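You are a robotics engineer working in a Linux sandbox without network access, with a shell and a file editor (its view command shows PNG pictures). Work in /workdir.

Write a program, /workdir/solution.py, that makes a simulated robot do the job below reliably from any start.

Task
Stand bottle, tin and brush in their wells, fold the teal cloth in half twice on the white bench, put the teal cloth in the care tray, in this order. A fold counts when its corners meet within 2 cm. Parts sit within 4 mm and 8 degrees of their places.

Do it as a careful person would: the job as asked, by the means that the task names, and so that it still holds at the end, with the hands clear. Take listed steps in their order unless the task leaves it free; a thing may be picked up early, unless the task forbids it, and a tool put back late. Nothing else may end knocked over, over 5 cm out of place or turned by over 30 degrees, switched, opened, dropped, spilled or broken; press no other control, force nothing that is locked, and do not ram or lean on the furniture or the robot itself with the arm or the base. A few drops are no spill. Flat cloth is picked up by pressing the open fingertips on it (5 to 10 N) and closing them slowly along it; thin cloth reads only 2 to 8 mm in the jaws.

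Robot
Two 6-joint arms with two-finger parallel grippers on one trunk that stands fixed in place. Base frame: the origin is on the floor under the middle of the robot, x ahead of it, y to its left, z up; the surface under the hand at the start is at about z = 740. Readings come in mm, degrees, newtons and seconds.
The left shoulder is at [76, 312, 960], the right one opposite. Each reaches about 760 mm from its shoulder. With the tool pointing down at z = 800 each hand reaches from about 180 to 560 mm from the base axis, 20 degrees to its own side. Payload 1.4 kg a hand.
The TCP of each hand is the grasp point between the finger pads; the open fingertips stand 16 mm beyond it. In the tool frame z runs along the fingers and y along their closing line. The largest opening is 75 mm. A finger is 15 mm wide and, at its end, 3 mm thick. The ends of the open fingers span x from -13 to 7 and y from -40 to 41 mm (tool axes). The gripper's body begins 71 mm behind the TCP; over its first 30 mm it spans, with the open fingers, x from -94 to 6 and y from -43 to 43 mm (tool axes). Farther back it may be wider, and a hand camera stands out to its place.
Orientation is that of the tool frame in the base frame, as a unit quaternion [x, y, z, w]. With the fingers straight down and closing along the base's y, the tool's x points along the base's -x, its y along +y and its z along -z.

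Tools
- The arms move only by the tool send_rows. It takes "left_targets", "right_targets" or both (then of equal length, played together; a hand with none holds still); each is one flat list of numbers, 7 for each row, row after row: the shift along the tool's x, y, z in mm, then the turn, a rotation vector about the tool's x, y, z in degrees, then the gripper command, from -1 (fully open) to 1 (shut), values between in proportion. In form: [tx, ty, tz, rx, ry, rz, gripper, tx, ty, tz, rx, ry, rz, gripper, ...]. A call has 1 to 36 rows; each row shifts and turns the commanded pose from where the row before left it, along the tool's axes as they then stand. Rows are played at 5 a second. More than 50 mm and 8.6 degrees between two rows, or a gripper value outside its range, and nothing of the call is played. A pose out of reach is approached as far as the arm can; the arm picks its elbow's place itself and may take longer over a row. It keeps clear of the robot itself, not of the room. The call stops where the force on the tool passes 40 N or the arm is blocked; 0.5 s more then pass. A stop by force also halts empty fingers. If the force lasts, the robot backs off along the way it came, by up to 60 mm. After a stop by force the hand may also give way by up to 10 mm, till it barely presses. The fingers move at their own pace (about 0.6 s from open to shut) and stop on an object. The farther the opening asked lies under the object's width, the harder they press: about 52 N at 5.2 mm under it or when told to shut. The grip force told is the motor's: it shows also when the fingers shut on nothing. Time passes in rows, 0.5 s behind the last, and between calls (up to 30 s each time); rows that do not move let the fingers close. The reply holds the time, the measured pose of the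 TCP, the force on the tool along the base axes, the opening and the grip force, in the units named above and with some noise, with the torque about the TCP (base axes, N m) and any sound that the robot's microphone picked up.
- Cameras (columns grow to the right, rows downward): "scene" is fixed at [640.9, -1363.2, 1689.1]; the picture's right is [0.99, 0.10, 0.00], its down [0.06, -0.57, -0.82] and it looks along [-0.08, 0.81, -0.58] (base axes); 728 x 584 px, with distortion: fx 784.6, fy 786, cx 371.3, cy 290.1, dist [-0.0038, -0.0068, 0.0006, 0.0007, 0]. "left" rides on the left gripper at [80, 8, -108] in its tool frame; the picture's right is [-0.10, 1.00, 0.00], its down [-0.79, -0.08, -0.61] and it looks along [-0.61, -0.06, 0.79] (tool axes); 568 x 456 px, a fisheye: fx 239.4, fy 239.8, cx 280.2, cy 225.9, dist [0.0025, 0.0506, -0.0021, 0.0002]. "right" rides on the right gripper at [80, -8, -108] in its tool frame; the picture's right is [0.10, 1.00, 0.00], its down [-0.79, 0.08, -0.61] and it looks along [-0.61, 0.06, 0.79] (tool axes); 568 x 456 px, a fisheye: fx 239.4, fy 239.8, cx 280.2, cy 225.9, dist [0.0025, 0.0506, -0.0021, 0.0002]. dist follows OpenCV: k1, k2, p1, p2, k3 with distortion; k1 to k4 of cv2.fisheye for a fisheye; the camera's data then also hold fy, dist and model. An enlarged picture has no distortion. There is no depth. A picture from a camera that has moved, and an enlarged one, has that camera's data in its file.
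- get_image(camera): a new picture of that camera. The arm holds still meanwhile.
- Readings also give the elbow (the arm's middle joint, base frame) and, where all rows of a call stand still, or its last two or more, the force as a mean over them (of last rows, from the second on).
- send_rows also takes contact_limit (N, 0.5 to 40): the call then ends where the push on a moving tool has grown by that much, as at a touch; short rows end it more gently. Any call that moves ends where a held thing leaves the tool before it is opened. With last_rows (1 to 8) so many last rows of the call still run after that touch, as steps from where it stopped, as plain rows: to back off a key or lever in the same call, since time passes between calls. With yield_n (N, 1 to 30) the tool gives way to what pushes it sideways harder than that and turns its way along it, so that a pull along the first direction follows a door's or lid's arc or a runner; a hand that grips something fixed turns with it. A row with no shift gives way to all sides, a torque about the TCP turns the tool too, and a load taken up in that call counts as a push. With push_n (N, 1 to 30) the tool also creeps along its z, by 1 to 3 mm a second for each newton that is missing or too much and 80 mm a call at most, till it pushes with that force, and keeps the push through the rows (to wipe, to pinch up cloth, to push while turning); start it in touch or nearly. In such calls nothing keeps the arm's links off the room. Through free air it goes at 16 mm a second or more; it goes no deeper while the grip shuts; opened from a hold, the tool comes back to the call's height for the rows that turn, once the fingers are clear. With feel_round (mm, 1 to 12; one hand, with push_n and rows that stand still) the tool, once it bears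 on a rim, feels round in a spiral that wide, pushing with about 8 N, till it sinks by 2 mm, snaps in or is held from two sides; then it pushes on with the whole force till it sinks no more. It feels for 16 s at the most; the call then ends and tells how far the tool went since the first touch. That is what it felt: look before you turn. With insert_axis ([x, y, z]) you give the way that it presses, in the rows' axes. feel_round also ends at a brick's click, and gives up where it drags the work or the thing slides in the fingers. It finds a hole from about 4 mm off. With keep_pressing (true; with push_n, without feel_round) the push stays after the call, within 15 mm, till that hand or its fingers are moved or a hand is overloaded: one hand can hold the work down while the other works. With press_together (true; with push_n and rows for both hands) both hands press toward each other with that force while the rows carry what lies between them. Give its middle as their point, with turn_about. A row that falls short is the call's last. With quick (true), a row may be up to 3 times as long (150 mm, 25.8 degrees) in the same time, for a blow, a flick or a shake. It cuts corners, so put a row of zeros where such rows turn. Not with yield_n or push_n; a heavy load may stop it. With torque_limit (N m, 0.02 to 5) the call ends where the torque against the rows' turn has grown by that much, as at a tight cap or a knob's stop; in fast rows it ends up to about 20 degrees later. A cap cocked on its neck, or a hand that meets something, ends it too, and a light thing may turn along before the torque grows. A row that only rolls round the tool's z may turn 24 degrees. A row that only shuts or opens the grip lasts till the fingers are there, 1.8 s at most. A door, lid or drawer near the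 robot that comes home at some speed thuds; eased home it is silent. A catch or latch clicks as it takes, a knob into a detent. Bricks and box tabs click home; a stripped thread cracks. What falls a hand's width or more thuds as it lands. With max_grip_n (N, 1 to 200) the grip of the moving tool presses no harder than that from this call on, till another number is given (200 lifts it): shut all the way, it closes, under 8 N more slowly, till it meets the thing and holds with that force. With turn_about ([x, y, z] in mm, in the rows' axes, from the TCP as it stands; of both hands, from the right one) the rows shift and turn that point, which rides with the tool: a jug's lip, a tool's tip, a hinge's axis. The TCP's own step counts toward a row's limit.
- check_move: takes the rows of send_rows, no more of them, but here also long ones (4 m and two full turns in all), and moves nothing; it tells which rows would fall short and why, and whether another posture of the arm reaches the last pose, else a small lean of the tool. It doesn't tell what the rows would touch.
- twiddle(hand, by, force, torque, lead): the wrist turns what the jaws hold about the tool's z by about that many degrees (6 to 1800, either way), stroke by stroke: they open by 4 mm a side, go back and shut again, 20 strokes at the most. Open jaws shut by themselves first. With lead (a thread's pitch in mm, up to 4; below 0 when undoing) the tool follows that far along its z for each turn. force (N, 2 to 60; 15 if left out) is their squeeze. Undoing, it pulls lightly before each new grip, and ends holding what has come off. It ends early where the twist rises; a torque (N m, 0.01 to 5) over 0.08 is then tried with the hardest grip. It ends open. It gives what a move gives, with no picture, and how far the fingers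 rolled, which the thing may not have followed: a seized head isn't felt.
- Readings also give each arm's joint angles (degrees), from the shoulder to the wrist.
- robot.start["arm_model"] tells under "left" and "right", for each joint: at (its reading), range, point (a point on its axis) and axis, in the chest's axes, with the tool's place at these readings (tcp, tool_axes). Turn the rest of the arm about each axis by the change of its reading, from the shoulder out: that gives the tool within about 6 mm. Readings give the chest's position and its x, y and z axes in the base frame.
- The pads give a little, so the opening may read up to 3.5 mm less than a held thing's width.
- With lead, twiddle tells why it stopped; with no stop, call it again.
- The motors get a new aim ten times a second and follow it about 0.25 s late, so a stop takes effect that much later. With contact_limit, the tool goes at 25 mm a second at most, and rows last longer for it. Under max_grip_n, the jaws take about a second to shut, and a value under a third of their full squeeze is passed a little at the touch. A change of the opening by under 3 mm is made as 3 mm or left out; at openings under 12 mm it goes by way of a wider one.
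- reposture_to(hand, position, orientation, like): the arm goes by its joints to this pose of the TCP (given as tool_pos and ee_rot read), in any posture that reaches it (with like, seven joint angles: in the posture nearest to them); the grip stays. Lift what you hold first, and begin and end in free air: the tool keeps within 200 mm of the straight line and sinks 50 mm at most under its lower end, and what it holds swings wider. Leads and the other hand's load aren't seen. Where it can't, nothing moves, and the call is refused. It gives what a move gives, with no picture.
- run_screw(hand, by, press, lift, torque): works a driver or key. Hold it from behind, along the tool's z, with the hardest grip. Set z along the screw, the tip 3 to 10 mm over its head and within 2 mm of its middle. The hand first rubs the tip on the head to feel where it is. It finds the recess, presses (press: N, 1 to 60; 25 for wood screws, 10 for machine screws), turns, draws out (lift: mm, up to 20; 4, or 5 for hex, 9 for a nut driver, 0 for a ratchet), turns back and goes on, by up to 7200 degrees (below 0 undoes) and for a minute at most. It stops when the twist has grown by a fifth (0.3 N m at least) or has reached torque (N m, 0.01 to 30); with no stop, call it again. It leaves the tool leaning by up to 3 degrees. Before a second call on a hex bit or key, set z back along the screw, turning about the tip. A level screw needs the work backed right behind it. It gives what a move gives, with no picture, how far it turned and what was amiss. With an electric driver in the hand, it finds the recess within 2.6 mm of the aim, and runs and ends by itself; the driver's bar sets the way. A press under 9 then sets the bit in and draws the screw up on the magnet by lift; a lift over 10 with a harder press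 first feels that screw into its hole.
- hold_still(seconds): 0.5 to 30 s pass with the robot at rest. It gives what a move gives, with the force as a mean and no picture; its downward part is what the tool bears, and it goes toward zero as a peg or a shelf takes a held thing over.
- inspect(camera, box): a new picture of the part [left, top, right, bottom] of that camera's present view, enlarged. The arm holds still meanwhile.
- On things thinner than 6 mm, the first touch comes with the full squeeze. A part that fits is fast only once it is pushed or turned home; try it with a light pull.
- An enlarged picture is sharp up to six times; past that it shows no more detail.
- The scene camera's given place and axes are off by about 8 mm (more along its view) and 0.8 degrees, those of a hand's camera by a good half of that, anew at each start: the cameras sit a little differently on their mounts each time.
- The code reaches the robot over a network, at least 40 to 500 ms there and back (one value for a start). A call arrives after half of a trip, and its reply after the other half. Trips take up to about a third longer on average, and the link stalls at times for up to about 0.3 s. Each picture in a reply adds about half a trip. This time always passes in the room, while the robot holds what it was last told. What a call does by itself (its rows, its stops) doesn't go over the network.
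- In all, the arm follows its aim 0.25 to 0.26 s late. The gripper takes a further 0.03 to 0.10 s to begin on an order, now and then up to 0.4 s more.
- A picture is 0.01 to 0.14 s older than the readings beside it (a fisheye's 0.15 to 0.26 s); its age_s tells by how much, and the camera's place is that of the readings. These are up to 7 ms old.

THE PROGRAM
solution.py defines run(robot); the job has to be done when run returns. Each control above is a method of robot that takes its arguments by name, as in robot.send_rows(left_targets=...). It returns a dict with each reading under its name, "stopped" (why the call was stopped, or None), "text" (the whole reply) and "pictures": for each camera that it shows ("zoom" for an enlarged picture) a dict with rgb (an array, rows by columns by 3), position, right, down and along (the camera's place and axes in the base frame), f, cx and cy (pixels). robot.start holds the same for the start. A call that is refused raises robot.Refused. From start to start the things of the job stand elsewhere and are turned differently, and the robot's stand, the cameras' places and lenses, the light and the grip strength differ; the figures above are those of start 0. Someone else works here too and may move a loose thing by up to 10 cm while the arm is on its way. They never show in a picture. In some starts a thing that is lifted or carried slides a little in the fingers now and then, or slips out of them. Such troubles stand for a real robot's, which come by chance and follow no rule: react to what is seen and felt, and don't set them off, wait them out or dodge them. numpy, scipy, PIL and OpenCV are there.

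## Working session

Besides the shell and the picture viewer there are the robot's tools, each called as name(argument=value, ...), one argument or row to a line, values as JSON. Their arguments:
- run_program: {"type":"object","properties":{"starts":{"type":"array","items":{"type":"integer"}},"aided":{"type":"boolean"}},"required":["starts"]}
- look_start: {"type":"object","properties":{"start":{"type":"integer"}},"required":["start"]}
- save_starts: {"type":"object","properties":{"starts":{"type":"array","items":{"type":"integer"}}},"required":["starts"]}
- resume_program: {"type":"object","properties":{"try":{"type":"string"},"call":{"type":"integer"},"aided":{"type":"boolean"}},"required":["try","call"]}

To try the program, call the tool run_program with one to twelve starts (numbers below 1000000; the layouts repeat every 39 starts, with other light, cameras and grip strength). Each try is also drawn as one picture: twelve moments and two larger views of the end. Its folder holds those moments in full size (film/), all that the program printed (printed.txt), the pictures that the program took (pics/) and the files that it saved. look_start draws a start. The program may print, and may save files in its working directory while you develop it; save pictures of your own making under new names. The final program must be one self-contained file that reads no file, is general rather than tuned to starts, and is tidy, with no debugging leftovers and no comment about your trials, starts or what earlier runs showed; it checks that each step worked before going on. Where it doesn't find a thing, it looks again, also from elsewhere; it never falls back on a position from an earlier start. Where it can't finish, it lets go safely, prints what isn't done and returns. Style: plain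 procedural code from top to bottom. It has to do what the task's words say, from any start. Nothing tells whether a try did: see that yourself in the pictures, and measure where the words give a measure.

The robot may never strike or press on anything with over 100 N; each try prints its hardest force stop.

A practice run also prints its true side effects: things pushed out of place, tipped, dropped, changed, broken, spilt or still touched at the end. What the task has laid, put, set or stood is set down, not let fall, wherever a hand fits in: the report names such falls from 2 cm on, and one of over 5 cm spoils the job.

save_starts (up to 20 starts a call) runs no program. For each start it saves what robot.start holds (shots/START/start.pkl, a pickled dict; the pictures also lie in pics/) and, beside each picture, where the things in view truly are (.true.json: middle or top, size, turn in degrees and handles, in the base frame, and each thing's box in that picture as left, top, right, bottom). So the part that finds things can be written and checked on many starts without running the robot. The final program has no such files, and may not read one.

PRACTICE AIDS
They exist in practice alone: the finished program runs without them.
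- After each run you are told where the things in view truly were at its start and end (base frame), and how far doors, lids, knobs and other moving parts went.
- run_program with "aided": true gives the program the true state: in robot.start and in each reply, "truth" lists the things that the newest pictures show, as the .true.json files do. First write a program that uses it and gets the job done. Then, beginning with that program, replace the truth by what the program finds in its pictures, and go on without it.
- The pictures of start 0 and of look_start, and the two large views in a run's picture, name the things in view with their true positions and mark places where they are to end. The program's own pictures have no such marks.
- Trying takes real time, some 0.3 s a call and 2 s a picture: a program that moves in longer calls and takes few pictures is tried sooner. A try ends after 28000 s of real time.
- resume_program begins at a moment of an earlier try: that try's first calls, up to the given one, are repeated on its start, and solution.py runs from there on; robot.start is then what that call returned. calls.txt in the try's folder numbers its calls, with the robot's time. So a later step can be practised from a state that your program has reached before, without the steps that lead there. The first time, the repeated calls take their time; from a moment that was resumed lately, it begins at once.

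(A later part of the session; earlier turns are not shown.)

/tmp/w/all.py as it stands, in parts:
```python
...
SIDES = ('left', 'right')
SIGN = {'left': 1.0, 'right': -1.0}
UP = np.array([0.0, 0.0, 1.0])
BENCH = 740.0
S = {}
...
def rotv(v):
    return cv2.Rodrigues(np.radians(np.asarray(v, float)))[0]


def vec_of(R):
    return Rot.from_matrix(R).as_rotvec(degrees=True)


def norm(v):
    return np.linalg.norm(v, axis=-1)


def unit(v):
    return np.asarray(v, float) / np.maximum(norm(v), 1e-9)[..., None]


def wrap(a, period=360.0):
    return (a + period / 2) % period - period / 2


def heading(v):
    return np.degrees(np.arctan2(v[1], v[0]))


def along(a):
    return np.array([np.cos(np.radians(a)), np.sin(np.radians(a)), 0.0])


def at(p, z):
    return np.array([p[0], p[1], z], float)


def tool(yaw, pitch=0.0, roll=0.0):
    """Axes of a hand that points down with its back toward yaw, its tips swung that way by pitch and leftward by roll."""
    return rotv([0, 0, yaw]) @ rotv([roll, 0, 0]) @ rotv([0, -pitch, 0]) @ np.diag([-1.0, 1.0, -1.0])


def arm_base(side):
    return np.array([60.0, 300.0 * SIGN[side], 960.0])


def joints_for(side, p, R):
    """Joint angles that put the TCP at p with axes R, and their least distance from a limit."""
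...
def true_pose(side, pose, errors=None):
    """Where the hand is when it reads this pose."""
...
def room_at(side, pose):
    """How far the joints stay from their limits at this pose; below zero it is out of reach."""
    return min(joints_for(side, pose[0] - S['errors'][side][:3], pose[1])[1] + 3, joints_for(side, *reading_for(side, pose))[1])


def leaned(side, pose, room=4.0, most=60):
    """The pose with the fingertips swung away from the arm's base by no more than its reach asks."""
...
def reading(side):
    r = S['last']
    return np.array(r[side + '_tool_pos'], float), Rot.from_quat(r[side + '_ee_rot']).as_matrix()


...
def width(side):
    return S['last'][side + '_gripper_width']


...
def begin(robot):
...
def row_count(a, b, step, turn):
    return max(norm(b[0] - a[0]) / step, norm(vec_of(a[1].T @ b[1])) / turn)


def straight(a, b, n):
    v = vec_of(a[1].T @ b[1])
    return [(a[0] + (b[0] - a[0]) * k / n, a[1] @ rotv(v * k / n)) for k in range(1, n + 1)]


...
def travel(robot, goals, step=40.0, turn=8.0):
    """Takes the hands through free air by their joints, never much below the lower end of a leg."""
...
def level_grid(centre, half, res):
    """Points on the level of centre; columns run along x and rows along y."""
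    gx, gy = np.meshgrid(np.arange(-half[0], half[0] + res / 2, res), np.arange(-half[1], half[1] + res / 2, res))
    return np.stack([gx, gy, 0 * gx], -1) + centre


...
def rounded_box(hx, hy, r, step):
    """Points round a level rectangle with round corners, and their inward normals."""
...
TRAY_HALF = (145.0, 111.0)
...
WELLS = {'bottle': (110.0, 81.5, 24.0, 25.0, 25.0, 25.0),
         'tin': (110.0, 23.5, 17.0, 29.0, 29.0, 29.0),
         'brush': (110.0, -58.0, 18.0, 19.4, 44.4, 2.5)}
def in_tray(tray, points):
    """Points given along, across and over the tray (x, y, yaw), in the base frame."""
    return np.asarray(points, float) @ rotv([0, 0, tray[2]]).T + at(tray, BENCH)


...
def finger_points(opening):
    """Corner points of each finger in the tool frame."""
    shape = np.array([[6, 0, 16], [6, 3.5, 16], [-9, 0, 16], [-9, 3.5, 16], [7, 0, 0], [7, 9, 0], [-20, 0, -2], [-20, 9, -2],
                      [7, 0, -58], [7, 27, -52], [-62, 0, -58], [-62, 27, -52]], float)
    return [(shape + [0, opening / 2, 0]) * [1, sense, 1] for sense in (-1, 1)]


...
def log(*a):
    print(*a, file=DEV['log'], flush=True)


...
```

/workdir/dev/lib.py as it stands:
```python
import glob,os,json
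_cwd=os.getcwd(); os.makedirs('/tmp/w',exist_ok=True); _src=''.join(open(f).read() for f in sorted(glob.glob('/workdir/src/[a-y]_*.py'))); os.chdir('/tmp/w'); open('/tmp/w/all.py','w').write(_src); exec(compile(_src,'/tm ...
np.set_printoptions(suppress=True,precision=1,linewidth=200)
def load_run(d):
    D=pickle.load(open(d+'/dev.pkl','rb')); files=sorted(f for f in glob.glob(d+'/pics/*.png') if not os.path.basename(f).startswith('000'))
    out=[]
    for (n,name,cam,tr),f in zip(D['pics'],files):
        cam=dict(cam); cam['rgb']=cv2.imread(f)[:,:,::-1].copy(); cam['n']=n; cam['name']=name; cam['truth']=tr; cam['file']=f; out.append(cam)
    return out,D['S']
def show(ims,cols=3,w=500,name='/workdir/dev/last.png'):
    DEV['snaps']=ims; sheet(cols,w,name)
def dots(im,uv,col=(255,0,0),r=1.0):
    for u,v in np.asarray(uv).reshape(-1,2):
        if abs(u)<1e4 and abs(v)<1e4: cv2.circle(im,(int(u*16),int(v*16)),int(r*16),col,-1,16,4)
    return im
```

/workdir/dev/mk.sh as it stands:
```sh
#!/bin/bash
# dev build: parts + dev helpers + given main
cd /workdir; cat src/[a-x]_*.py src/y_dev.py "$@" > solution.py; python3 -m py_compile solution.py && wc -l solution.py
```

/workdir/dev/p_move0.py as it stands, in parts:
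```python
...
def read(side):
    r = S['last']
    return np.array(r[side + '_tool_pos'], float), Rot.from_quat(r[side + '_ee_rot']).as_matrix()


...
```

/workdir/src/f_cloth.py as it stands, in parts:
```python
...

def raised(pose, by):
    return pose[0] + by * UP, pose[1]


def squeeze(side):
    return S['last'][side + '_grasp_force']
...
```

View /workdir/start0/pics/000_scene.png

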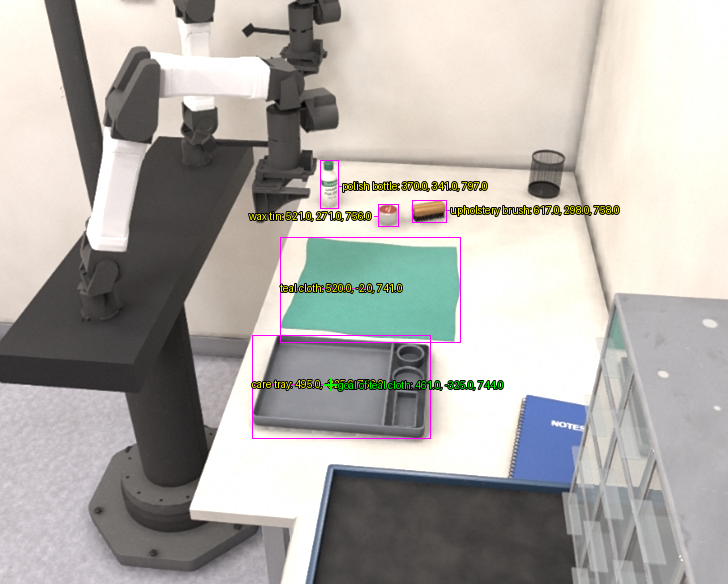

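```bash
cd /workdir; ls shots/0 shots/0/pics runs | head -120; cat shots/0/pics/*scene.true.json | head -150; nproc; free -g
```

```text
runs:
003_start0
004_start8
005_start8
006_start8
007_start21
008_start10
008_start21
008_start3
009_start21
009_start23
009_start28
009_start3
010_start0
010_start10
010_start21
010_start23
010_start3
010_start8
011_start0
011_start10
011_start21
011_start23
012_start0
012_start117
012_start156
012_start195
012_start39
012_start78
013_start117
013_start21
013_start23
013_start39
013_start60
013_start62
013_start78
013_start99
014_start0
014_start117
014_start156
014_start195
014_start39
014_start78
015_start138
015_start177
015_start21
015_start216
015_start255
015_start294
015_start333
015_start372
015_start60
015_start99

shots/0:
pics
start.pkl

shots/0/pics:
000_left.json
000_left.png
000_left.true.json
000_right.json
000_right.png
000_right.true.json
000_scene.json
000_scene.png
000_scene.true.json
{"time_s": 0.0, "things": [{"name": "polish bottle", "centre": [370.0, 341.0, 797.0], "size": [40.0, 40.0, 114.0], "yaw": 27.0, "tilt": 0, "foot_top_z": [740.0, 854.0], "box": [320, 160, 338, 208]}, {"name": "wax tin", "centre": [521.0, 271.0, 756.0], "size": [48.0, 48.0, 32.0], "yaw": -97.0, "tilt": 0, "foot_top_z": [740.0, 772.0], "box": [378, 204, 398, 226]}, {"name": "upholstery brush", "centre": [617.0, 298.0, 758.0], "size": [80.0, 31.0, 36.0], "yaw": 25.0, "tilt": 0, "foot_top_z": [740.0, 776.0], "box": [412, 200, 446, 222]}, {"name": "teal cloth", "centre": [520.0, -2.0, 741.0], "corners": [[345.0, -167.0, 741.0], [687.0, -173.0, 741.0], [686.0, 170.0, 741.0], [345.0, 176.0, 741.0]], "top_z": 742.0, "own_corners": [[345.0, 176.0, 741.0], [345.0, -167.0, 741.0], [687.0, -173.0, 741.0], [686.0, 170.0, 741.0]], "lies_open": 1.0, "box":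 [280, 237, 460, 342]}, {"name": "white bench", "top": [645.0, -15.0, 740.0], "size": [1190.0, 690.0], "yaw": -90.0}, {"name": "care tray", "top": [461.0, -325.0, 744.0], "size": [212.0, 212.0], "yaw": -90.0}, {"name": "care tray", "centre": [495.0, -325.0, 752.0], "size": [222.0, 290.0, 24.0], "yaw": -90.0, "tilt": 0, "foot_top_z": [740.0, 764.0], "box": [252, 335, 430, 438]}]}2
               total        used        free      shared  buff/cache   available
Mem:               3           0           3           0           0           3
Swap:              0           0           0
```

```bash
cd /workdir; cat > dev/a6.py <<'E'
exec(open('/workdir/dev/lib.py').read())
L={}
for n in range(39):
    T={}
    for f in glob.glob(f'/workdir/shots/{n}/pics/*.true.json'):
        for t in json.load(open(f))['things']:
            T[t['name']+('_top' if 'top' in t else '')]=t
    L[n]=T
    def it(k):
        t=T.get(k)
        if not t: return '   none              '
        c=np.array(t['centre'])
        return '%4d %4d y%4d r%3d'%(c[0],c[1],t['yaw'],norm((c-arm_base('left'))[:2]))
    tr=np.array(T['care tray']['centre']); 
    cl=T['teal cloth']['centre']
    print('%2d'%n,'B',it('polish bottle'),'| T',it('wax tin'),'| Br',it('upholstery brush'),'| tray',tr[:2].astype(int),'rB %3d'%norm((tr+[110,81.5,0]-arm_base('right'))[:2]),'rBL %3d'%norm((tr+[110,81.5,0]-arm_base('left'))[:2]),'cloth',np.array(cl[:2]).astype(int))
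pickle.dump(L,open('/workdir/dev/layouts.pkl','wb'))
E
python3 dev/a6.py
```

```text
 0 B  370  341 y  27 r312 | T  521  271 y -97 r461 | Br  617  298 y  25 r557 | tray [ 495 -325] rB 547 rBL 769 cloth [520  -2]
 1 B  296  257 y-176 r239 | T  392  289 y   0 r332 | Br  310  366 y-129 r258 | tray [ 345 -325] rB 399 rBL 671 cloth [371 -19]
 2 B  345  266 y 108 r287 | T  505  275 y 173 r445 | Br  419  324 y  65 r359 | tray [ 445 -275] rB 506 rBL 698 cloth [482  43]
 3 B  488  393 y 159 r437 | T  574  391 y  14 r521 | Br  317  338 y 120 r259 | tray [ 445 -225] rB 519 rBL 664 cloth [511 112]
 4 B  372  377 y 145 r321 | T  294  387 y  37 r249 | Br  508  349 y  19 r450 | tray [ 395 -225] rB 471 rBL 628 cloth [425 114]
 5 B  652  180 y -18 r604 | T  407  175 y  32 r368 | Br  372  318 y-107 r312 | tray [ 495 -375] rB 545 rBL 805 cloth [554 -48]
 6 B  560  334 y 121 r501 | T  678  179 y  28 r629 | Br  380  351 y -85 r324 | tray [ 445 -325] rB 498 rBL 735 cloth [455   5]
 7 B  505  324 y  -9 r445 | T  633  413 y -57 r584 | Br  387  293 y  -1 r327 | tray [ 495 -275] rB 555 rBL 735 cloth [507  35]
 8 B  304  398 y  72 r262 | T  495  343 y  25 r437 | Br  343  289 y-155 r283 | tray [ 395 -275] rB 457 rBL 664 cloth [438  48]
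 9 B  583  402 y  16 r532 | T  348  379 y -12 r298 | Br  430  552 y  23 r447 | tray [ 445 -175] rB 536 rBL 632 cloth [472 139]
10 B  465  337 y 134 r406 | T  303  282 y  48 r243 | Br  343  429 y  73 r311 | tray [ 445 -275] rB 506 rBL 698 cloth [490  41]
11 B  714  231 y  45 r657 | T  586  246 y  82 r528 | Br  379  310 y-104 r319 | tray [ 495 -325] rB 547 rBL 769 cloth [559   2]
12 B  594  247 y  59 r536 | T  290  280 y  -3 r230 | Br  503  270 y  -4 r444 | tray [ 395 -375] rB 445 rBL 741 cloth [472 -47]
13 B  408  389 y  58 r359 | T  569  365 y  34 r513 | Br  701  131 y   0 r662 | tray [ 395 -325] rB 448 rBL 702 cloth [433 -13]
14 B  334  268 y  72 r275 | T  545  179 y -86 r499 | Br  483  282 y -94 r423 | tray [ 395 -375] rB 445 rBL 741 cloth [472 -52]
15 B  416  365 y  44 r361 | T  424  284 y  13 r364 | Br  314  306 y-136 r254 | tray [ 395 -325] rB 448 rBL 702 cloth [483 -12]
16 B  586  256 y  77 r527 | T  649  351 y -86 r591 | Br  385  261 y-122 r327 | tray [ 395 -325] rB 448 rBL 702 cloth [405  -8]
17 B  397  492 y 105 r387 | T  593  334 y  -3 r534 | Br  284  359 y -53 r231 | tray [ 395 -225] rB 471 rBL 628 cloth [443 112]
18 B  661  293 y  30 r601 | T  330  227 y 126 r279 | Br  373  378 y -84 r322 | tray [ 495 -325] rB 547 rBL 769 cloth [510   0]
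19 B  704  311 y  -9 r644 | T  540  374 y 129 r485 | Br  285  386 y  18 r240 | tray [ 395 -225] rB 471 rBL 628 cloth [411 102]
20 B  772  242 y 103 r714 | T  569  413 y  44 r521 | Br  495  292 y  69 r435 | tray [ 495 -275] rB 555 rBL 735 cloth [529  42]
21 B  577  257 y 112 r518 | T  477  225 y  60 r423 | Br  390  304 y 172 r330 | tray [ 495 -325] rB 547 rBL 769 cloth [516  -1]
22 B  565  404 y  11 r515 | T  473  426 y -64 r431 | Br  325  354 y -99 r270 | tray [ 395 -225] rB 471 rBL 628 cloth [490 110]
23 B  605  286 y -81 r545 | T  478  248 y  78 r421 | Br  364  285 y -42 r304 | tray [ 395 -325] rB 448 rBL 702 cloth [464 -17]
24 B  373  366 y 113 r319 | T  374  463 y 133 r353 | Br  501  413 y -51 r455 | tray [ 495 -175] rB 582 rBL 672 cloth [525 142]
25 B  579  240 y-172 r522 | T  443  270 y  71 r384 | Br  481  412 y -48 r435 | tray [ 395 -325] rB 448 rBL 702 cloth [421 -23]
26 B  686  290 y -56 r626 | T  449  472 y  -9 r425 | Br  568  287 y-114 r508 | tray [ 545 -275] rB 604 rBL 773 cloth [582  48]
27 B  471  283 y  39 r411 | T  617  320 y 163 r557 | Br  381  302 y  52 r321 | tray [ 395 -325] rB 448 rBL 702 cloth [436  32]
28 B  346  192 y 123 r305 | T  283  331 y 102 r225 | Br  698  212 y -43 r644 | tray [ 445 -375] rB 495 rBL 772 cloth [493 -50]
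29 B  638  326 y -21 r578 | T  434  273 y  40 r374 | Br  474  435 y -43 r435 | tray [ 445 -275] rB 506 rBL 698 cloth [434  27]
30 B  655  358 y   3 r597 | T  499  308 y 168 r439 | Br  344  345 y  17 r287 | tray [ 445 -275] rB 506 rBL 698 cloth [517  44]
31 B  504  446 y-155 r467 | T  378  519 y 102 r386 | Br  320  422 y -87 r287 | tray [ 395 -175] rB 490 rBL 594 cloth [465 178]
32 B  495  374 y  24 r441 | T  687  378 y-178 r631 | Br  445  485 y-170 r427 | tray [ 495 -175] rB 582 rBL 672 cloth [541 135]
33 B  585  282 y 107 r525 | T  491  274 y -21 r431 | Br  372  333 y -79 r313 | tray [ 495 -325] rB 547 rBL 769 cloth [577  23]
34 B  292  376 y  74 r244 | T  446  465 y-152 r419 | Br  643  392 y  28 r590 | tray [ 395 -225] rB 471 rBL 628 cloth [419  97]
35 B  411  470 y-111 r390 | T  302  489 y  40 r307 | Br  300  381 y  31 r253 | tray [ 345 -225] rB 424 rBL 593 cloth [395  98]
36 B  754  149 y 147 r710 | T  447  194 y 158 r401 | Br  353  233 y-112 r300 | tray [ 495 -375] rB 545 rBL 805 cloth [533 -60]
37 B  440  261 y -43 r381 | T  561  242 y 129 r504 | Br  479  366 y -28 r424 | tray [ 445 -325] rB 498 rBL 735 cloth [539   9]
38 B  377  232 y -61 r324 | T  712  150 y  19 r669 | Br  538  304 y-164 r478 | tray [ 445 -325] rB 498 rBL 735 cloth [458  11]
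```

```bash
cd /workdir; ls runs/015_start21 runs/015_start21/pics | head -60; cat runs/015_start21/printed.txt | tail -30
```

```text
runs/015_start21:
calls.txt
dev.pkl
film
film.png
log.txt
pics
printed.txt
sheet.png
solution.py

runs/015_start21/pics:
000_left.json
000_left.png
000_right.json
000_right.png
000_scene.json
000_scene.png
001_scene.json
001_scene.png
003_scene.json
003_scene.png
004_zoom.json
004_zoom.png
005_zoom.json
005_zoom.png
008_left.json
008_left.png
012_left.json
012_left.png
016_left.json
016_left.png
019_left.json
019_left.png
023_left.json
023_left.png
028_right.json
028_right.png
031_right.json
031_right.png
035_right.json
035_right.png
038_right.json
038_right.png
042_right.json
042_right.png
045_scene.json
045_scene.png
048_left.json
048_left.png
049_right.json
049_right.png
063_scene.json
063_scene.png
072_right.json
072_right.png
075_right.json
075_right.png
084_right.json
084_right.png
```

```bash
cd /workdir; cat > dev/v.py <<'E'
import sys
exec(open('/workdir/dev/lib.py').read())
cols=int(sys.argv[1]); w=int(sys.argv[2])
show([cv2.imread(f)[:,:,::-1] for f in sys.argv[3:]],cols,w)
E
python3 dev/v.py 3 568 runs/015_start21/pics/{000_left,008_left,016_left,019_left,038_right,028_right}.png
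```

```text
(no output)
```

View /workdir/dev/last.png

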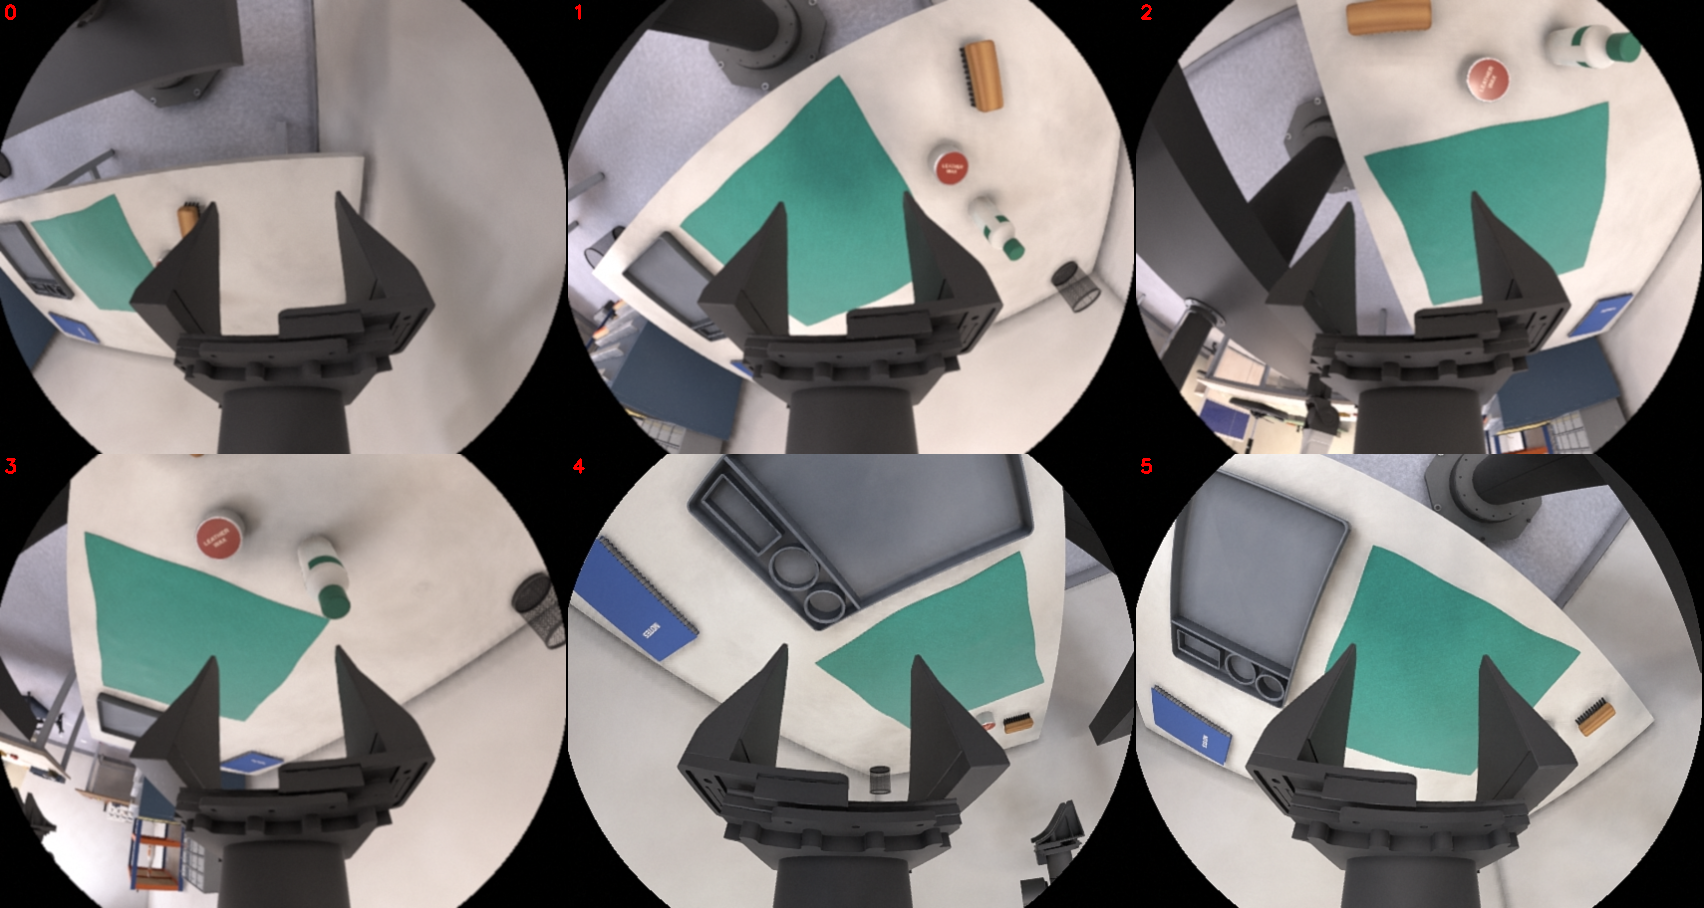

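```bash
cd /workdir; cat > dev/m8.py <<'E'


def run(robot):
    begin(robot)
    s = 'right'
    p, R = reading(s)
    for pitch, z in ((0, 780), (30, 780), (65, 810), (0, 900)):
        R1 = tool(0, pitch)
        rs = [r for r in np.arange(400, 800, 1.0) if joints_for(s, np.array([60 + r, -300, z]), R1)[1] > -12]
        for d in (-16, -10, -6, -3, 0, 4, 20):
            p1 = np.array([60 + rs[-1] + d, -300, z])
            r = robot.check_move(right_targets=[float(x) for x in (*(R.T @ (p1 - p)), *vec_of(R.T @ R1), -1)])
            q, room = joints_for(s, p1, R1)
            log(pitch, z, rs[-1] + d, 'room %.1f elbow %.1f' % (room, q[2]), r['text'][:260].replace('\n', ' | '))
E
dev/mk.sh dev/m8.py
```

```text
984 solution.py
```

run_program(
  starts=[0],
)

```text
start 0: the program ran to its end; ended at 4 s after 28 calls; force stops 0; side effects: none; picture: runs/016_start0/film.png
truly, at the start (base frame, mm): polish bottle middle [370.0, 341.0, 797.0], turned 27.0 degrees; wax tin middle [521.0, 271.0, 756.0], turned -97.0 degrees; upholstery brush middle [617.0, 298.0, 758.0], turned 25.0 degrees; teal cloth middle [520.0, -2.0, 741.0], its own corners [[345.0, 176.0, 741.0], [345.0, -167.0, 741.0], [687.0, -173.0, 741.0], [686.0, 170.0, 741.0]], 100% lying open; white bench top [645.0, -15.0, 740.0], turned -90.0 degrees; care tray top [461.0, -325.0, 744.0], turned -90.0 degrees; care tray middle [495.0, -325.0, 752.0], turned -90.0 degrees
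truly, at the end (base frame, mm): polish bottle middle [370.0, 341.0, 797.0], turned 27.0 degrees; wax tin middle [521.0, 271.0, 756.0], turned -97.0 degrees; upholstery brush middle [617.0, 298.0, 758.0], turned 25.0 degrees; teal cloth middle [520.0, -2.0, 741.0], its own corners [[345.0, 176.0, 741.0], [345.0, -167.0, 741.0], [687.0, -173.0, 741.0], [686.0, 170.0, 741.0]], 100% lying open; white bench top [645.0, -15.0, 740.0], turned -90.0 degrees; care tray top [461.0, -325.0, 744.0], turned -90.0 degrees; care tray middle [495.0, -325.0, 752.0], turned -90.0 degrees
```

```bash
cd /workdir; cat $(ls -d runs/* | tail -1)/log.txt | cut -c1-260
```

```text
0 780 472.0 room 17.1 elbow 42.9 every row is in reach
0 780 478.0 room 11.2 elbow 37.0 every row is in reach
0 780 482.0 room 6.4 elbow 32.1 every row is in reach
0 780 485.0 room 1.6 elbow 27.4 every row is in reach
0 780 488.0 room -6.3 elbow 19.5 every row is in reach
0 780 492.0 room -14.6 elbow 13.8 right hand would fall short: row 1 (row 1: the arm can't take that pose from this posture; short by 4.0 mm and 0.0 degrees; no clear posture reaches the last pose from here; it does with the tool turned by [11.0, -11.0, 0.0] d
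0 780 508.0 room -27.2 elbow 13.8 right hand would fall short: row 1 (row 1: the arm can't take that pose from this posture; short by 32.0 mm and 0.0 degrees; no clear posture reaches the last pose from here; it does with the tool turned by [11.0, -11.0, 0.0] 
30 780 599.0 room 17.3 elbow 43.1 every row is in reach
30 780 605.0 room 11.5 elbow 37.3 every row is in reach
30 780 609.0 room 6.7 elbow 32.4 every row is in reach
30 780 612.0 room 2.0 elbow 27.8 every row is in reach
30 780 615.0 room -5.4 elbow 20.4 every row is in reach
30 780 619.0 room -14.4 elbow 13.8 right hand would fall short: row 1 (row 1: the arm is stretched; short by 5.0 mm and 0.0 degrees; no clear posture reaches the last pose from here; it does with the tool turned by [9.0, -11.0, 5.0] degrees about the base axes
30 780 635.0 room -27.0 elbow 13.8 right hand would fall short: row 1 (row 1: the arm is stretched; short by 37.0 mm and 2.0 degrees; no clear posture reaches the last pose from here; it does with the tool turned by [0.0, -15.0, 0.0] degrees about the base axe
65 810 719.0 room 17.0 elbow 42.8 every row is in reach
65 810 725.0 room 11.1 elbow 36.9 every row is in reach
65 810 729.0 room 6.1 elbow 31.9 every row is in reach
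65 810 732.0 room 1.3 elbow 27.0 every row is in reach
65 810 735.0 room -7.2 elbow 18.6 every row is in reach
65 810 739.0 room -14.8 elbow 13.8 right hand would fall short: row 1 (row 1: the arm is stretched; short by 6.0 mm and 1.0 degrees; no clear posture reaches the last pose from here; it does with the tool turned by [0.0, -30.0, 0.0] degrees about the base axes
65 810 755.0 room -27.4 elbow 13.8 right hand would fall short: row 1 (row 1: the arm is stretched; short by 34.0 mm and 4.0 degrees; no clear posture reaches the last pose from here)
0 900 443.0 room 5.1 elbow 42.0 every row is in reach
0 900 449.0 room 2.4 elbow 36.3 every row is in reach
0 900 453.0 room 0.2 elbow 31.6 every row is in reach
0 900 456.0 room -2.1 elbow 26.9 every row is in reach
0 900 459.0 room -6.5 elbow 19.3 right hand would fall short: row 1 (row 1: joint 4 at its end (1 is at the shoulder); short by 8.0 mm and 0.0 degrees; no clear posture reaches the last pose from here; it does with the tool turned by [11.0, -11.0, 0.0] degrees
0 900 463.0 room -14.5 elbow 13.8 right hand would fall short: row 1 (row 1: joint 4 at its end (1 is at the shoulder); short by 13.0 mm and 0.0 degrees; no clear posture reaches the last pose from here; it does with the tool turned by [11.0, -11.0, 0.0] degre
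0 900 479.0 room -26.4 elbow 13.8 right hand would fall short: row 1 (row 1: joint 4 at its end (1 is at the shoulder); short by 44.0 mm and 0.0 degrees; no clear posture reaches the last pose from here; it does with the tool turned by [11.0, -11.0, 0.0] degre
```

```bash
cd /workdir; grep -h -B2 "stretched" runs/01[2-5]*/log.txt | cut -c1-330 | head -40; grep -c stretched runs/01[2-5]*/log.txt | grep -v ":0"
```

```text
  #106 t189.6 r n1 p[436.7 115.  767.7] d[ 5.1 -0.7  1.7] dR[-0.1 -0.4 -0.2] F[2.7 3.  0.5] w24.0 g0.0  
  #107 t191.6 r n7 p[435.2 137.5 768.7] d[  4.5 -14.2   1.6] dR[-0.4 -0.3 -0.2] F[-0.1 -1.2  0.5] w24.0 g0.1  
     TEXT ['right hand out of reach, approached as far as the arm can: row 6 (row 6: the arm is stretched; short by 5.0 mm and 0.0 degrees)']
--
  #83 t148.8 r n5 p[498.8 151.8 769.3] d[ 8.3 15.4  3.7] dR[ 1.4 -1.5 -0.3] F[-4.9 -5.3  2.7] w24.0 g0.0 {'push_n': 2} 
  #84 t151.2 r n9 p[496.1 148.  803.2] d[ -2.9  -4.1 -36.4] dR[-0.8  0.8 -0. ] F[ 1.1  0.9 -0.9] w24.0 g0.0  
     TEXT ['right hand out of reach, approached as far as the arm can: row 7 (row 7: the arm is stretched; short by 9.0 mm and 0.0 degrees)']
--
  #77 t110.9 r n5 p[473.2 144.2 769.6] d[ 6.9 10.4  3.6] dR[ 1.3 -1.  -0.5] F[-2.7 -2.3  1.6] w23.6 g0.0 {'push_n': 2} 
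  #78 t113.1 r n9 p[469.5 140.3 814.3] d[ -4.1  -4.3 -25.6] dR[-0.8  0.8 -0. ] F[ 0.1  1.1 -1.8] w23.6 g0.1  
     TEXT ['right hand out of reach, approached as far as the arm can: row 8 (row 8: the arm is stretched; short by 8.0 mm and 0.0 degrees)']
--
  #79 t116.8 r n5 p[494.3 142.  769.9] d[8.  8.  3.8] dR[ 1.  -1.1 -0.3] F[-6.7 -5.8  2.7] w23.5 g0.0 {'push_n': 2} 
  #80 t118.4 r n9 p[485.1 134.7 781.5] d[ -9.2  -7.6 -59.1] dR[-2.2  2.   0.2] F[ 0.2 -0.1 -2.7] w23.5 g0.1  
     TEXT ['right hand out of reach, approached as far as the arm can: row 5 (row 5: the arm is stretched; short by 8.0 mm and 0.0 degrees)']
--
  #80 t123.7 r n5 p[478.2 141.9 765.3] d[ 5.   5.3 -1.1] dR[-0.  -0.7 -0. ] F[-3.9 -3.7  1.4] w23.5 g0.1 {'push_n': 2} 
  #81 t125.7 r n9 p[476.6 139.1 799.2] d[ -1.8  -3.1 -36.3] dR[-0.4  0.3 -0. ] F[-0.8  0.3 -0.5] w23.5 g0.1  
     TEXT ['right hand out of reach, approached as far as the arm can: row 7 (row 7: the arm is stretched; short by 8.0 mm and 0.0 degrees)']
--
  #80 t141.3 r n5 p[465.8 143.1 765.6] d[ 4.3  7.4 -0.6] dR[ 0.4 -1.  -0. ] F[-0.3  0.4  0.4] w23.8 g0.1 {'push_n': 2} 
  #81 t142.9 r n9 p[464.1 141.3 777.4] d[ -1.7  -1.9 -58.3] dR[-0.3  0.3 -0.1] F[-1.7 -1.2  0.1] w23.8 g0.0  
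     TEXT ['right hand out of reach, approached as far as the arm can: row 3 (row 3: the arm is stretched; short by 8.0 mm and 0.0 degrees)']
--
  #84 t135.2 r n5 p[466.9 132.7 770.1] d[6.  7.3 3.8] dR[ 0.6 -0.7 -0.7] F[-11.2  -9.9   3.5] w24.1 g0.0 {'push_n': 2} 
  #85 t137.6 r n9 p[464.1 130.5 813.4] d[ -3.1  -2.5 -26.9] dR[-0.6  0.6  0.2] F[0.2 0.7 0.2] w24.1 g0.1  
     TEXT ['right hand out of reach, approached as far as the arm can: row 8 (row 8: the arm is stretched; short by 8.0 mm and 0.0 degrees)']
--
  #80 t115.0 r n5 p[499.1 144.4 769.2] d[ 2.8 10.8  2.7] dR[ 0.8 -1.3  0.2] F[-7.6 -6.5  3.3] w24.4 g0.0 {'push_n': 2} 
  #81 t116.8 r n9 p[494.8 141.1 789.8] d[ -4.4  -3.6 -49.8] dR[-1.   1.1  0.1] F[ 0.5  1.  -0.1] w24.4 g0.1  
     TEXT ['right hand out of reach, approached as far as the arm can: row 6 (row 6: the arm is stretched; short by 8.0 mm and 0.0 degrees)']
--
  #80 t119.4 r n5 p[497.8 140.9 764.6] d[ 7.7  7.2 -1.6] dR[ 0.4 -1.5 -0.7] F[-8.3 -7.5  2.2] w23.7 g0.1 {'push_n': 2} 
  #81 t121.5 r n9 p[496.8 140.3 806.7] d[ -1.4  -1.  -28. ] dR[-0.1  0.1 -0. ] F[ 1.   1.4 -0.9] w23.7 g0.2  
     TEXT ['right hand out of reach, approached as far as the arm can: row 7 (row 7: the arm is stretched; short by 9.0 mm and 0.0 degrees)']
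runs/012_start39/log.txt:1
runs/015_start177/log.txt:1
runs/015_start21/log.txt:1
runs/015_start255/log.txt:1
runs/015_start294/log.txt:1
runs/015_start333/log.txt:1
runs/015_start372/log.txt:1
runs/015_start60/log.txt:1
runs/015_start99/log.txt:1
```

```bash
cd /workdir; cat > src/e_plan.py <<'E'


# ---------------------------------------------------------------- planning round the things on the bench

# Each thing as upright blocks with round corners: half length, half width, corner radius, bottom and top.
BLOCKS = {'bottle': [(20, 20, 20, 0, 92), (12, 12, 12, 92, 114)], 'tin': [(24, 24, 24, 0, 32)], 'brush': [(40, 15.5, 4, 0, 36)]}
THICKNESS = {'bottle': 40.0, 'tin': 48.0, 'brush': 31.0}
TIP_HEIGHTS = {'bottle': (50.0, 62.0), 'tin': (19.5,), 'brush': (20.0,)}
BACK_OFF = {'bottle': 72.0, 'tin': 45.0, 'brush': 45.0}
SAFE = BENCH + 175.0


def outside(points, pose, block):
    """How far points lie outside a block that stands at pose."""
    hx, hy, r, bottom, top = block
    p = (points - pose[0]) @ pose[1]
    q = np.abs(p[..., :2]) - [hx - r, hy - r]
    d = np.stack([norm(np.maximum(q, 0)) + np.minimum(q.max(-1), 0) - r, np.maximum(bottom - p[..., 2], p[..., 2] - top)], -1)
    return norm(np.maximum(d, 0)) + np.minimum(d.max(-1), 0)


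def hand_points(side, opening):
    """Points on the fingers, and points on the rest of the hand, in the tool frame."""
    key = (side, round(opening))
    if key not in S.setdefault('clouds', {}):
        fingers = [np.linspace(f[a], f[b], 5) for f in finger_points(opening)
                   for a, b in ((0, 4), (1, 5), (2, 6), (3, 7), (4, 8), (5, 9), (6, 10), (7, 11), (9, 11), (5, 11))]
        body = [[x, y, z] for x in np.linspace(-94, 7, 7) for y in np.linspace(-44, 44, 7) for z in (-62, -82, -101)]
        motor = [[-44 + 32 * np.cos(a), 32 * np.sin(a), z] for a in np.arange(0, 6.2, 0.785) for z in (-120, -145, -170, -195)]
        camera = [[x, 8 * SIGN[side] + y, z] for x in (20, 45, 62, 80, 98) for y in (-20, 0, 20) for z in (-128, -110, -92 if x > 50 else -105)]
        S['clouds'][key] = np.concatenate(fingers), np.array(body + motor + camera)
    return S['clouds'][key]


def thing_points(name):
    return np.concatenate([rounded_box(hx, hy, r, 10.0)[0] + z * UP for hx, hy, r, bottom, top in BLOCKS[name]
                           for z in np.linspace(bottom, top, 2 + int((top - bottom) / 20))])


def free_space(points, spare=(), tray=True):
    """How far points keep off the things and the tray."""
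    gaps = [outside(points, pose, block).min() for name, pose in S['things'].items() if name not in spare for block in BLOCKS[name]]
    if tray:
        gaps.append(outside(points, (at(S['tray'], BENCH), rotv([0, 0, S['tray'][2]])), (*TRAY_HALF, 12, 0, 24)).min())
    return min(gaps, default=99.0)


def clearance(side, pose, opening, target=None):
    """How far the hand keeps off everything; its fingers may be at the target and low over bench and tray."""
    fingers, rest = (points @ pose[1].T + pose[0] for points in hand_points(side, opening))
    return min(free_space(fingers, [target], tray=False), free_space(rest), rest[:, 2].min() - BENCH)


def backed(pose, by):
    return pose[0] - by * pose[1][:, 2], pose[1]


def raised(pose, by):
    return pose[0] + by * UP, pose[1]


def within(pose, other):
    """The other pose as seen from pose."""
    return (other[0] - pose[0]) @ pose[1], pose[1].T @ other[1]


def onto(pose, local):
    return pose[0] + pose[1] @ local[0], pose[1] @ local[1]


def hand_for(place, held):
    """The pose of the hand that puts the held thing at place."""
    R = place[1] @ held[1].T
    return place[0] - R @ held[0], R


def standing(p, yaw=0.0):
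    return np.asarray(p, float), rotv([0, 0, yaw])


def grip_on(place, yaw, pitch, height):
    """The hand's pose with the lowest corners of its fingers at this height on a standing thing."""
    R = tool(yaw, pitch)
    drop = max(-(R @ [6, 0, 16])[2], -(R @ [-9, 0, 16])[2])
    return place[0] + (height + drop) * UP - at(R @ [0, 0, 9], 0), R


def worth(side, name, pose, opening, lift):
    """How good a pose at a thing is, with its ways in and out; below zero it will not do."""
    room = min(room_at(side, pose), room_at(side, raised(pose, lift)))
    if room < 0:
        return room - 50
    ways = [backed(pose, BACK_OFF[name] * k) for k in (0, 0.5, 1)]
    room = min(room, room_at(side, ways[-1]))
    gap = min(clearance(side, way, opening, name) for way in ways)
    spin = abs(joints_for(side, *pose)[0][5])
    return min(room, gap - 3, 0) * 10 + min(room, 14) * 0.7 + min(gap, 16) - 0.025 * spin if min(room, gap - 3) >= 0 else min(room, gap - 3)


def yaws_for(side, name, place):
    first = heading(place[1][:, 0]) if name == 'brush' else heading(place[0] - arm_base(side))
    return first + (np.array([0, 180.0]) if name == 'brush' else np.arange(-105.0, 106.0, 15.0))


def places_for(side, name, goal, held):
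    """The poses in which the held thing may be set at goal, with the hand's for each."""
    if name == 'brush' and goal[1] is not None:
        radial = along(heading(goal[0] - arm_base(side)) + 90)
        places = [(goal[0], rotv(-radial * lean) @ rotv([0, 0, turn]) @ goal[1]) for turn in (0, 180) for lean in (0, 2, 4, 6, 9, 12, 16, 20, 24)]
    else:
        places = [standing(goal[0], yaw) for yaw in range(0, 360, 10)]
    return [(place, hand_for(place, held)) for place in places]


def best_place(side, name, goal, held, lift):
    """The best of those poses: its worth, the thing's and the hand's."""
    rated = []
    for place, pose in places_for(side, name, goal, held):
        value, lean = worth(side, name, pose, THICKNESS[name] + 14, lift), np.degrees(np.arccos(min(place[1][2, 2], 1.0)))
        rated.append((value if value < 0 else max(value - 1.5 * lean, 0.1 - lean / 300), place, pose))
    return max(rated, key=lambda r: r[0])


def best_grip(side, name, goals, lift):
    """The grip on a thing that best serves to set it at one of the goals: its worth, the hand's pose and that goal."""
    place, best = S['things'][name], (-np.inf, None, None)
    for height in TIP_HEIGHTS[name]:
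        for pitch in sorted(range(-30, 71, 5), key=lambda a: abs(a - 15)):
            cost = 0.06 * abs(pitch - 15) + 0.2 * (height - TIP_HEIGHTS[name][0])
            grips = [grip_on(place, yaw, pitch, height) for yaw in yaws_for(side, name, place)]
            value, grip = max(((worth(side, name, g, THICKNESS[name] + 26, 18), g) for g in grips), key=lambda r: r[0])
            for goal in goals:
                if value - cost * (value > 0) <= best[0]:
                    break
                both = min(value, best_place(side, name, goal, within(grip, place), lift)[0])
                both = both if both < 0 else max(both - cost, 0.0)
                if both > best[0]:
                    best = both, grip, goal
    return best


def handover_spots():
    """Places well inside the cloth that lie about as near to one arm as to the other."""
    outline = S['corners'][:, :2].astype(np.float32)
    grid = [p for p in level_grid(S['corners'].mean(0), (180, 180), 15.0).reshape(-1, 3)
            if cv2.pointPolygonTest(outline, tuple(p[:2]), True) > 55 and free_space(p[None] + 10 * UP) > 70]
    return [(min(grid, key=lambda p: sum(abs(norm((p - arm_base(s))[:2]) - r) for s, r in zip(SIDES, radii))), None)
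            for radii in ((450, 440), (530, 450))] if grid else []


def way_gap(side, poses, opening, name=None, held=None):
    """The least clearance and the least room of the joints along straight lines through poses."""
    gap = room = 99.0
    for a, b in zip(poses, poses[1:]):
        for pose in straight(a, b, int(row_count(a, b, 15.0, 8.0)) + 1):
            gap, room = min(gap, clearance(side, pose, opening, name)), min(room, room_at(side, pose))
            if held is not None:
                p, R = onto(pose, held)
                gap = min(gap, free_space(thing_points(name) @ R.T + p, [name]))
    return gap, room


def carry_way(side, name, held, start, end):
    """The lowest free way for a held thing between two poses of the hand, both just off what it stands on."""
    across = np.cross(UP, unit(at(end[0] - start[0], 0)))
    best = (-np.inf, None)
    for rise, bow in sorted(((r, b) for r in (0, 20, 40, 70, 110) for b in (0, -50, 50, -100, 100, -150, 150)), key=lambda w: w[0] + 0.15 * abs(w[1])):
        low = min(start[0][2], end[0][2])
        level = max(low + rise, end[0][2])
        way = [(at(start[0], max(start[0][2], low + rise)), start[1])]
        for k, (p, R) in enumerate(straight(start, end, 8), 1):
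            z = way[0][0][2] + (level - way[0][0][2]) * min(k / 3, 1)
            way.append((at(p + across * bow * np.sin(np.pi * k / 8), z), R))
        way = [leaned(side, pose, 2.0, 20) for pose in way] + [end]
        gap, room = way_gap(side, way, THICKNESS[name], name, held)
        value = min(gap - min(9.0, way_gap(side, [end, end], THICKNESS[name], name, held)[0] - 1), room)
        if value > best[0]:
            best = value, way
        if value >= 0:
            break
    return best[1]


def over(side, pose):
    """The pose at a height where nothing is in the way, drawn toward the arm's base as far as its reach asks."""
    home = unit(at(arm_base(side) - pose[0], 0))
    for back in range(0, 120, 10):
        high = leaned(side, (at(pose[0] + home * back, max(SAFE, pose[0][2])), pose[1]), 4.0, 14)
        if room_at(side, high) >= 4:
            break
    return high


def go_to(robot, goals):
    """Takes empty hands to poses, over the things where the straight way is not free."""
    ways = {}
    for s, pose in goals.items():
        here = true_pose(s, S['aim'][s])
        gap, room = way_gap(s, [here, pose], width(s)) if row_count(here, pose, 130.0, 50.0) < 1 else (0, 0)
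        ways[s] = [pose] if gap > 8 and room > 0 else [over(s, here), over(s, pose), pose]
    return travel(robot, ways)
E
python3 - <<'E'
import re
s=open('/workdir/src/f_cloth.py').read()
s=s.replace('''def raised(pose, by):
    return pose[0] + by * UP, pose[1]


''','')
open('/workdir/src/f_cloth.py','w').write(s)
E
cat > dev/t2.py <<'E'
exec(open('/workdir/dev/lib.py').read())
L=pickle.load(open('/workdir/dev/layouts.pkl','rb'))
NAMES={'bottle':'polish bottle','tin':'wax tin','brush':'upholstery brush'}
def desc(side,pose):
    R=pose[1]; yaw=heading(-R[:,1]*-1)-90
    return 'yaw%4d p%3d'%(wrap(yaw),np.degrees(np.arcsin(np.clip(-R[2,0],-1,1))))
import sys
for n in map(int,sys.argv[1:]) if len(sys.argv)>1 else range(39):
    T=L[n]; S.clear(); S['errors']={s:np.zeros(16) for s in SIDES}
    S['tray']=np.array([*T['care tray']['centre'][:2],0.0]); S['corners']=np.array(T['teal cloth']['own_corners'])
    S['things']={k:standing(at(T[v]['centre'],BENCH),T[v]['yaw']) for k,v in NAMES.items()}
    out='%2d'%n; t0=time.time()
    for name in NAMES:
        v,g,goal=best_grip('left',name,handover_spots(),15)
        held=within(g,S['things'][name]); v2,place,pose=best_place('left',name,goal,held,15)
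        way=carry_way('left',name,held,raised(g,14),raised(pose,14)); wg=way_gap('left',way,THICKNESS[name],name,held)
        S['things'][name]=place
        w=WELLS[name]; well=standing(in_tray(S['tray'],[w[0],w[1],4]),90)
        v3,g2,_=best_grip('right',name,[well],w[2]+4)
        held=within(g2,S['things'][name]); v4,place2,pose2=best_place('right',name,well,held,w[2]+4)
        way2=carry_way('right',name,held,raised(g2,14),raised(pose2,32)); wg2=way_gap('right',way2,THICKNESS[name],name,held)
        S['things'][name]=place2
        out+=' | %s L%3d %s h%3d g%2d r%2d R%3d %s lean%2d h%3d g%2d r%2d'%(name[:2],v,desc('left',g),max(p[0][2] for p in way)-g[0][2],*wg,v3,desc('right',pose2),np.degrees(np.arccos(min(1,place2[1][2,2]))),max(p[0][2] for p in way2)-g2[0][2],*wg2)
    print(out,'%.0fs'%(time.time()-t0),flush=True)
E
timeout 550 python3 dev/t2.py 0 1 13 20 26 28 36 38
```

```text
 0 | bo L 25 yaw   7 p 14 h 15 g27 r46 R 25 yaw  10 p 25 lean 0 h 35 g12 r32 | ti L 25 yaw  -3 p 14 h 15 g43 r26 R 22 yaw  62 p 34 lean 0 h 35 g10 r26 | br L 24 yaw  25 p 20 h 15 g71 r21 R 13 yaw  90 p -5 lean 6 h 34 g 9 r12 7s
 1 | bo L 25 yaw -10 p 14 h 15 g25 r33 R 25 yaw  12 p 14 lean 0 h 35 g12 r50 | ti L 25 yaw  -1 p 14 h 15 g76 r52 R 23 yaw -57 p  4 lean 0 h 84 g10 r27 | br L 24 yaw  51 p 14 h 15 g73 r34 R 23 yaw -90 p  5 lean 0 h 54 g12 r31 9s
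13 | bo L 25 yaw  14 p 14 h 15 g29 r48 R 25 yaw  11 p 14 lean 0 h 35 g12 r44 | ti L 25 yaw   7 p 14 h 15 g76 r19 R 23 yaw -59 p  4 lean 0 h 84 g 9 r23 | br L 23 yaw   0 p 50 h 15 g33 r34 R 23 yaw  90 p 14 lean 0 h 35 g 9 r16 8s
20 | bo L 23 yaw  -4 p 59 h 15 g28 r24 R 25 yaw   9 p 25 lean 0 h 35 g12 r28 | ti L 25 yaw  12 p 14 h 15 g26 r21 R 23 yaw  71 p 29 lean 0 h 35 g11 r12 | br L 24 yaw  69 p 14 h 15 g73 r45 R 13 yaw  90 p  4 lean 6 h 34 g 9 r12 7s
26 | bo L 24 yaw   0 p 39 h 15 g24 r33 R 24 yaw  14 p 34 lean 0 h 35 g12 r25 | ti L 25 yaw  23 p 14 h 15 g61 r54 R 23 yaw  54 p 39 lean 0 h 35 g 9 r12 | br L 24 yaw  66 p 14 h 15 g73 r32 R-63 yaw -89 p 49 lean24 h 31 g-15 r 9 5s
28 | bo L 25 yaw -20 p 14 h 15 g25 r49 R 25 yaw   2 p 14 lean 0 h 35 g12 r36 | ti L 25 yaw   7 p 14 h 15 g76 r23 R 23 yaw -58 p  5 lean 0 h 84 g 9 r 2 | br L 22 yaw -43 p 50 h 15 g33 r30 R 22 yaw  90 p  0 lean 0 h 35 g 9 r17 8s
36 | bo L 23 yaw -12 p 59 h 15 g17 r28 R 25 yaw   0 p 25 lean 0 h 35 g12 r34 | ti L 25 yaw -15 p 14 h 15 g66 r21 R 22 yaw  61 p 34 lean 0 h 35 g12 r18 | br L 23 yaw  68 p 14 h 15 g73 r41 R 10 yaw  90 p -6 lean 6 h 34 g 9 r 8 7s
38 | bo L 25 yaw -12 p 14 h 15 g25 r48 R 25 yaw   1 p 14 lean 0 h 35 g12 r34 | ti L 23 yaw -12 p 50 h 15 g32 r34 R 23 yaw -58 p  4 lean 0 h 84 g10 r 8 | br L 25 yaw  16 p 14 h 15 g73 r49 R 23 yaw -90 p  5 lean 0 h 35 g 9 r18 8s
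```

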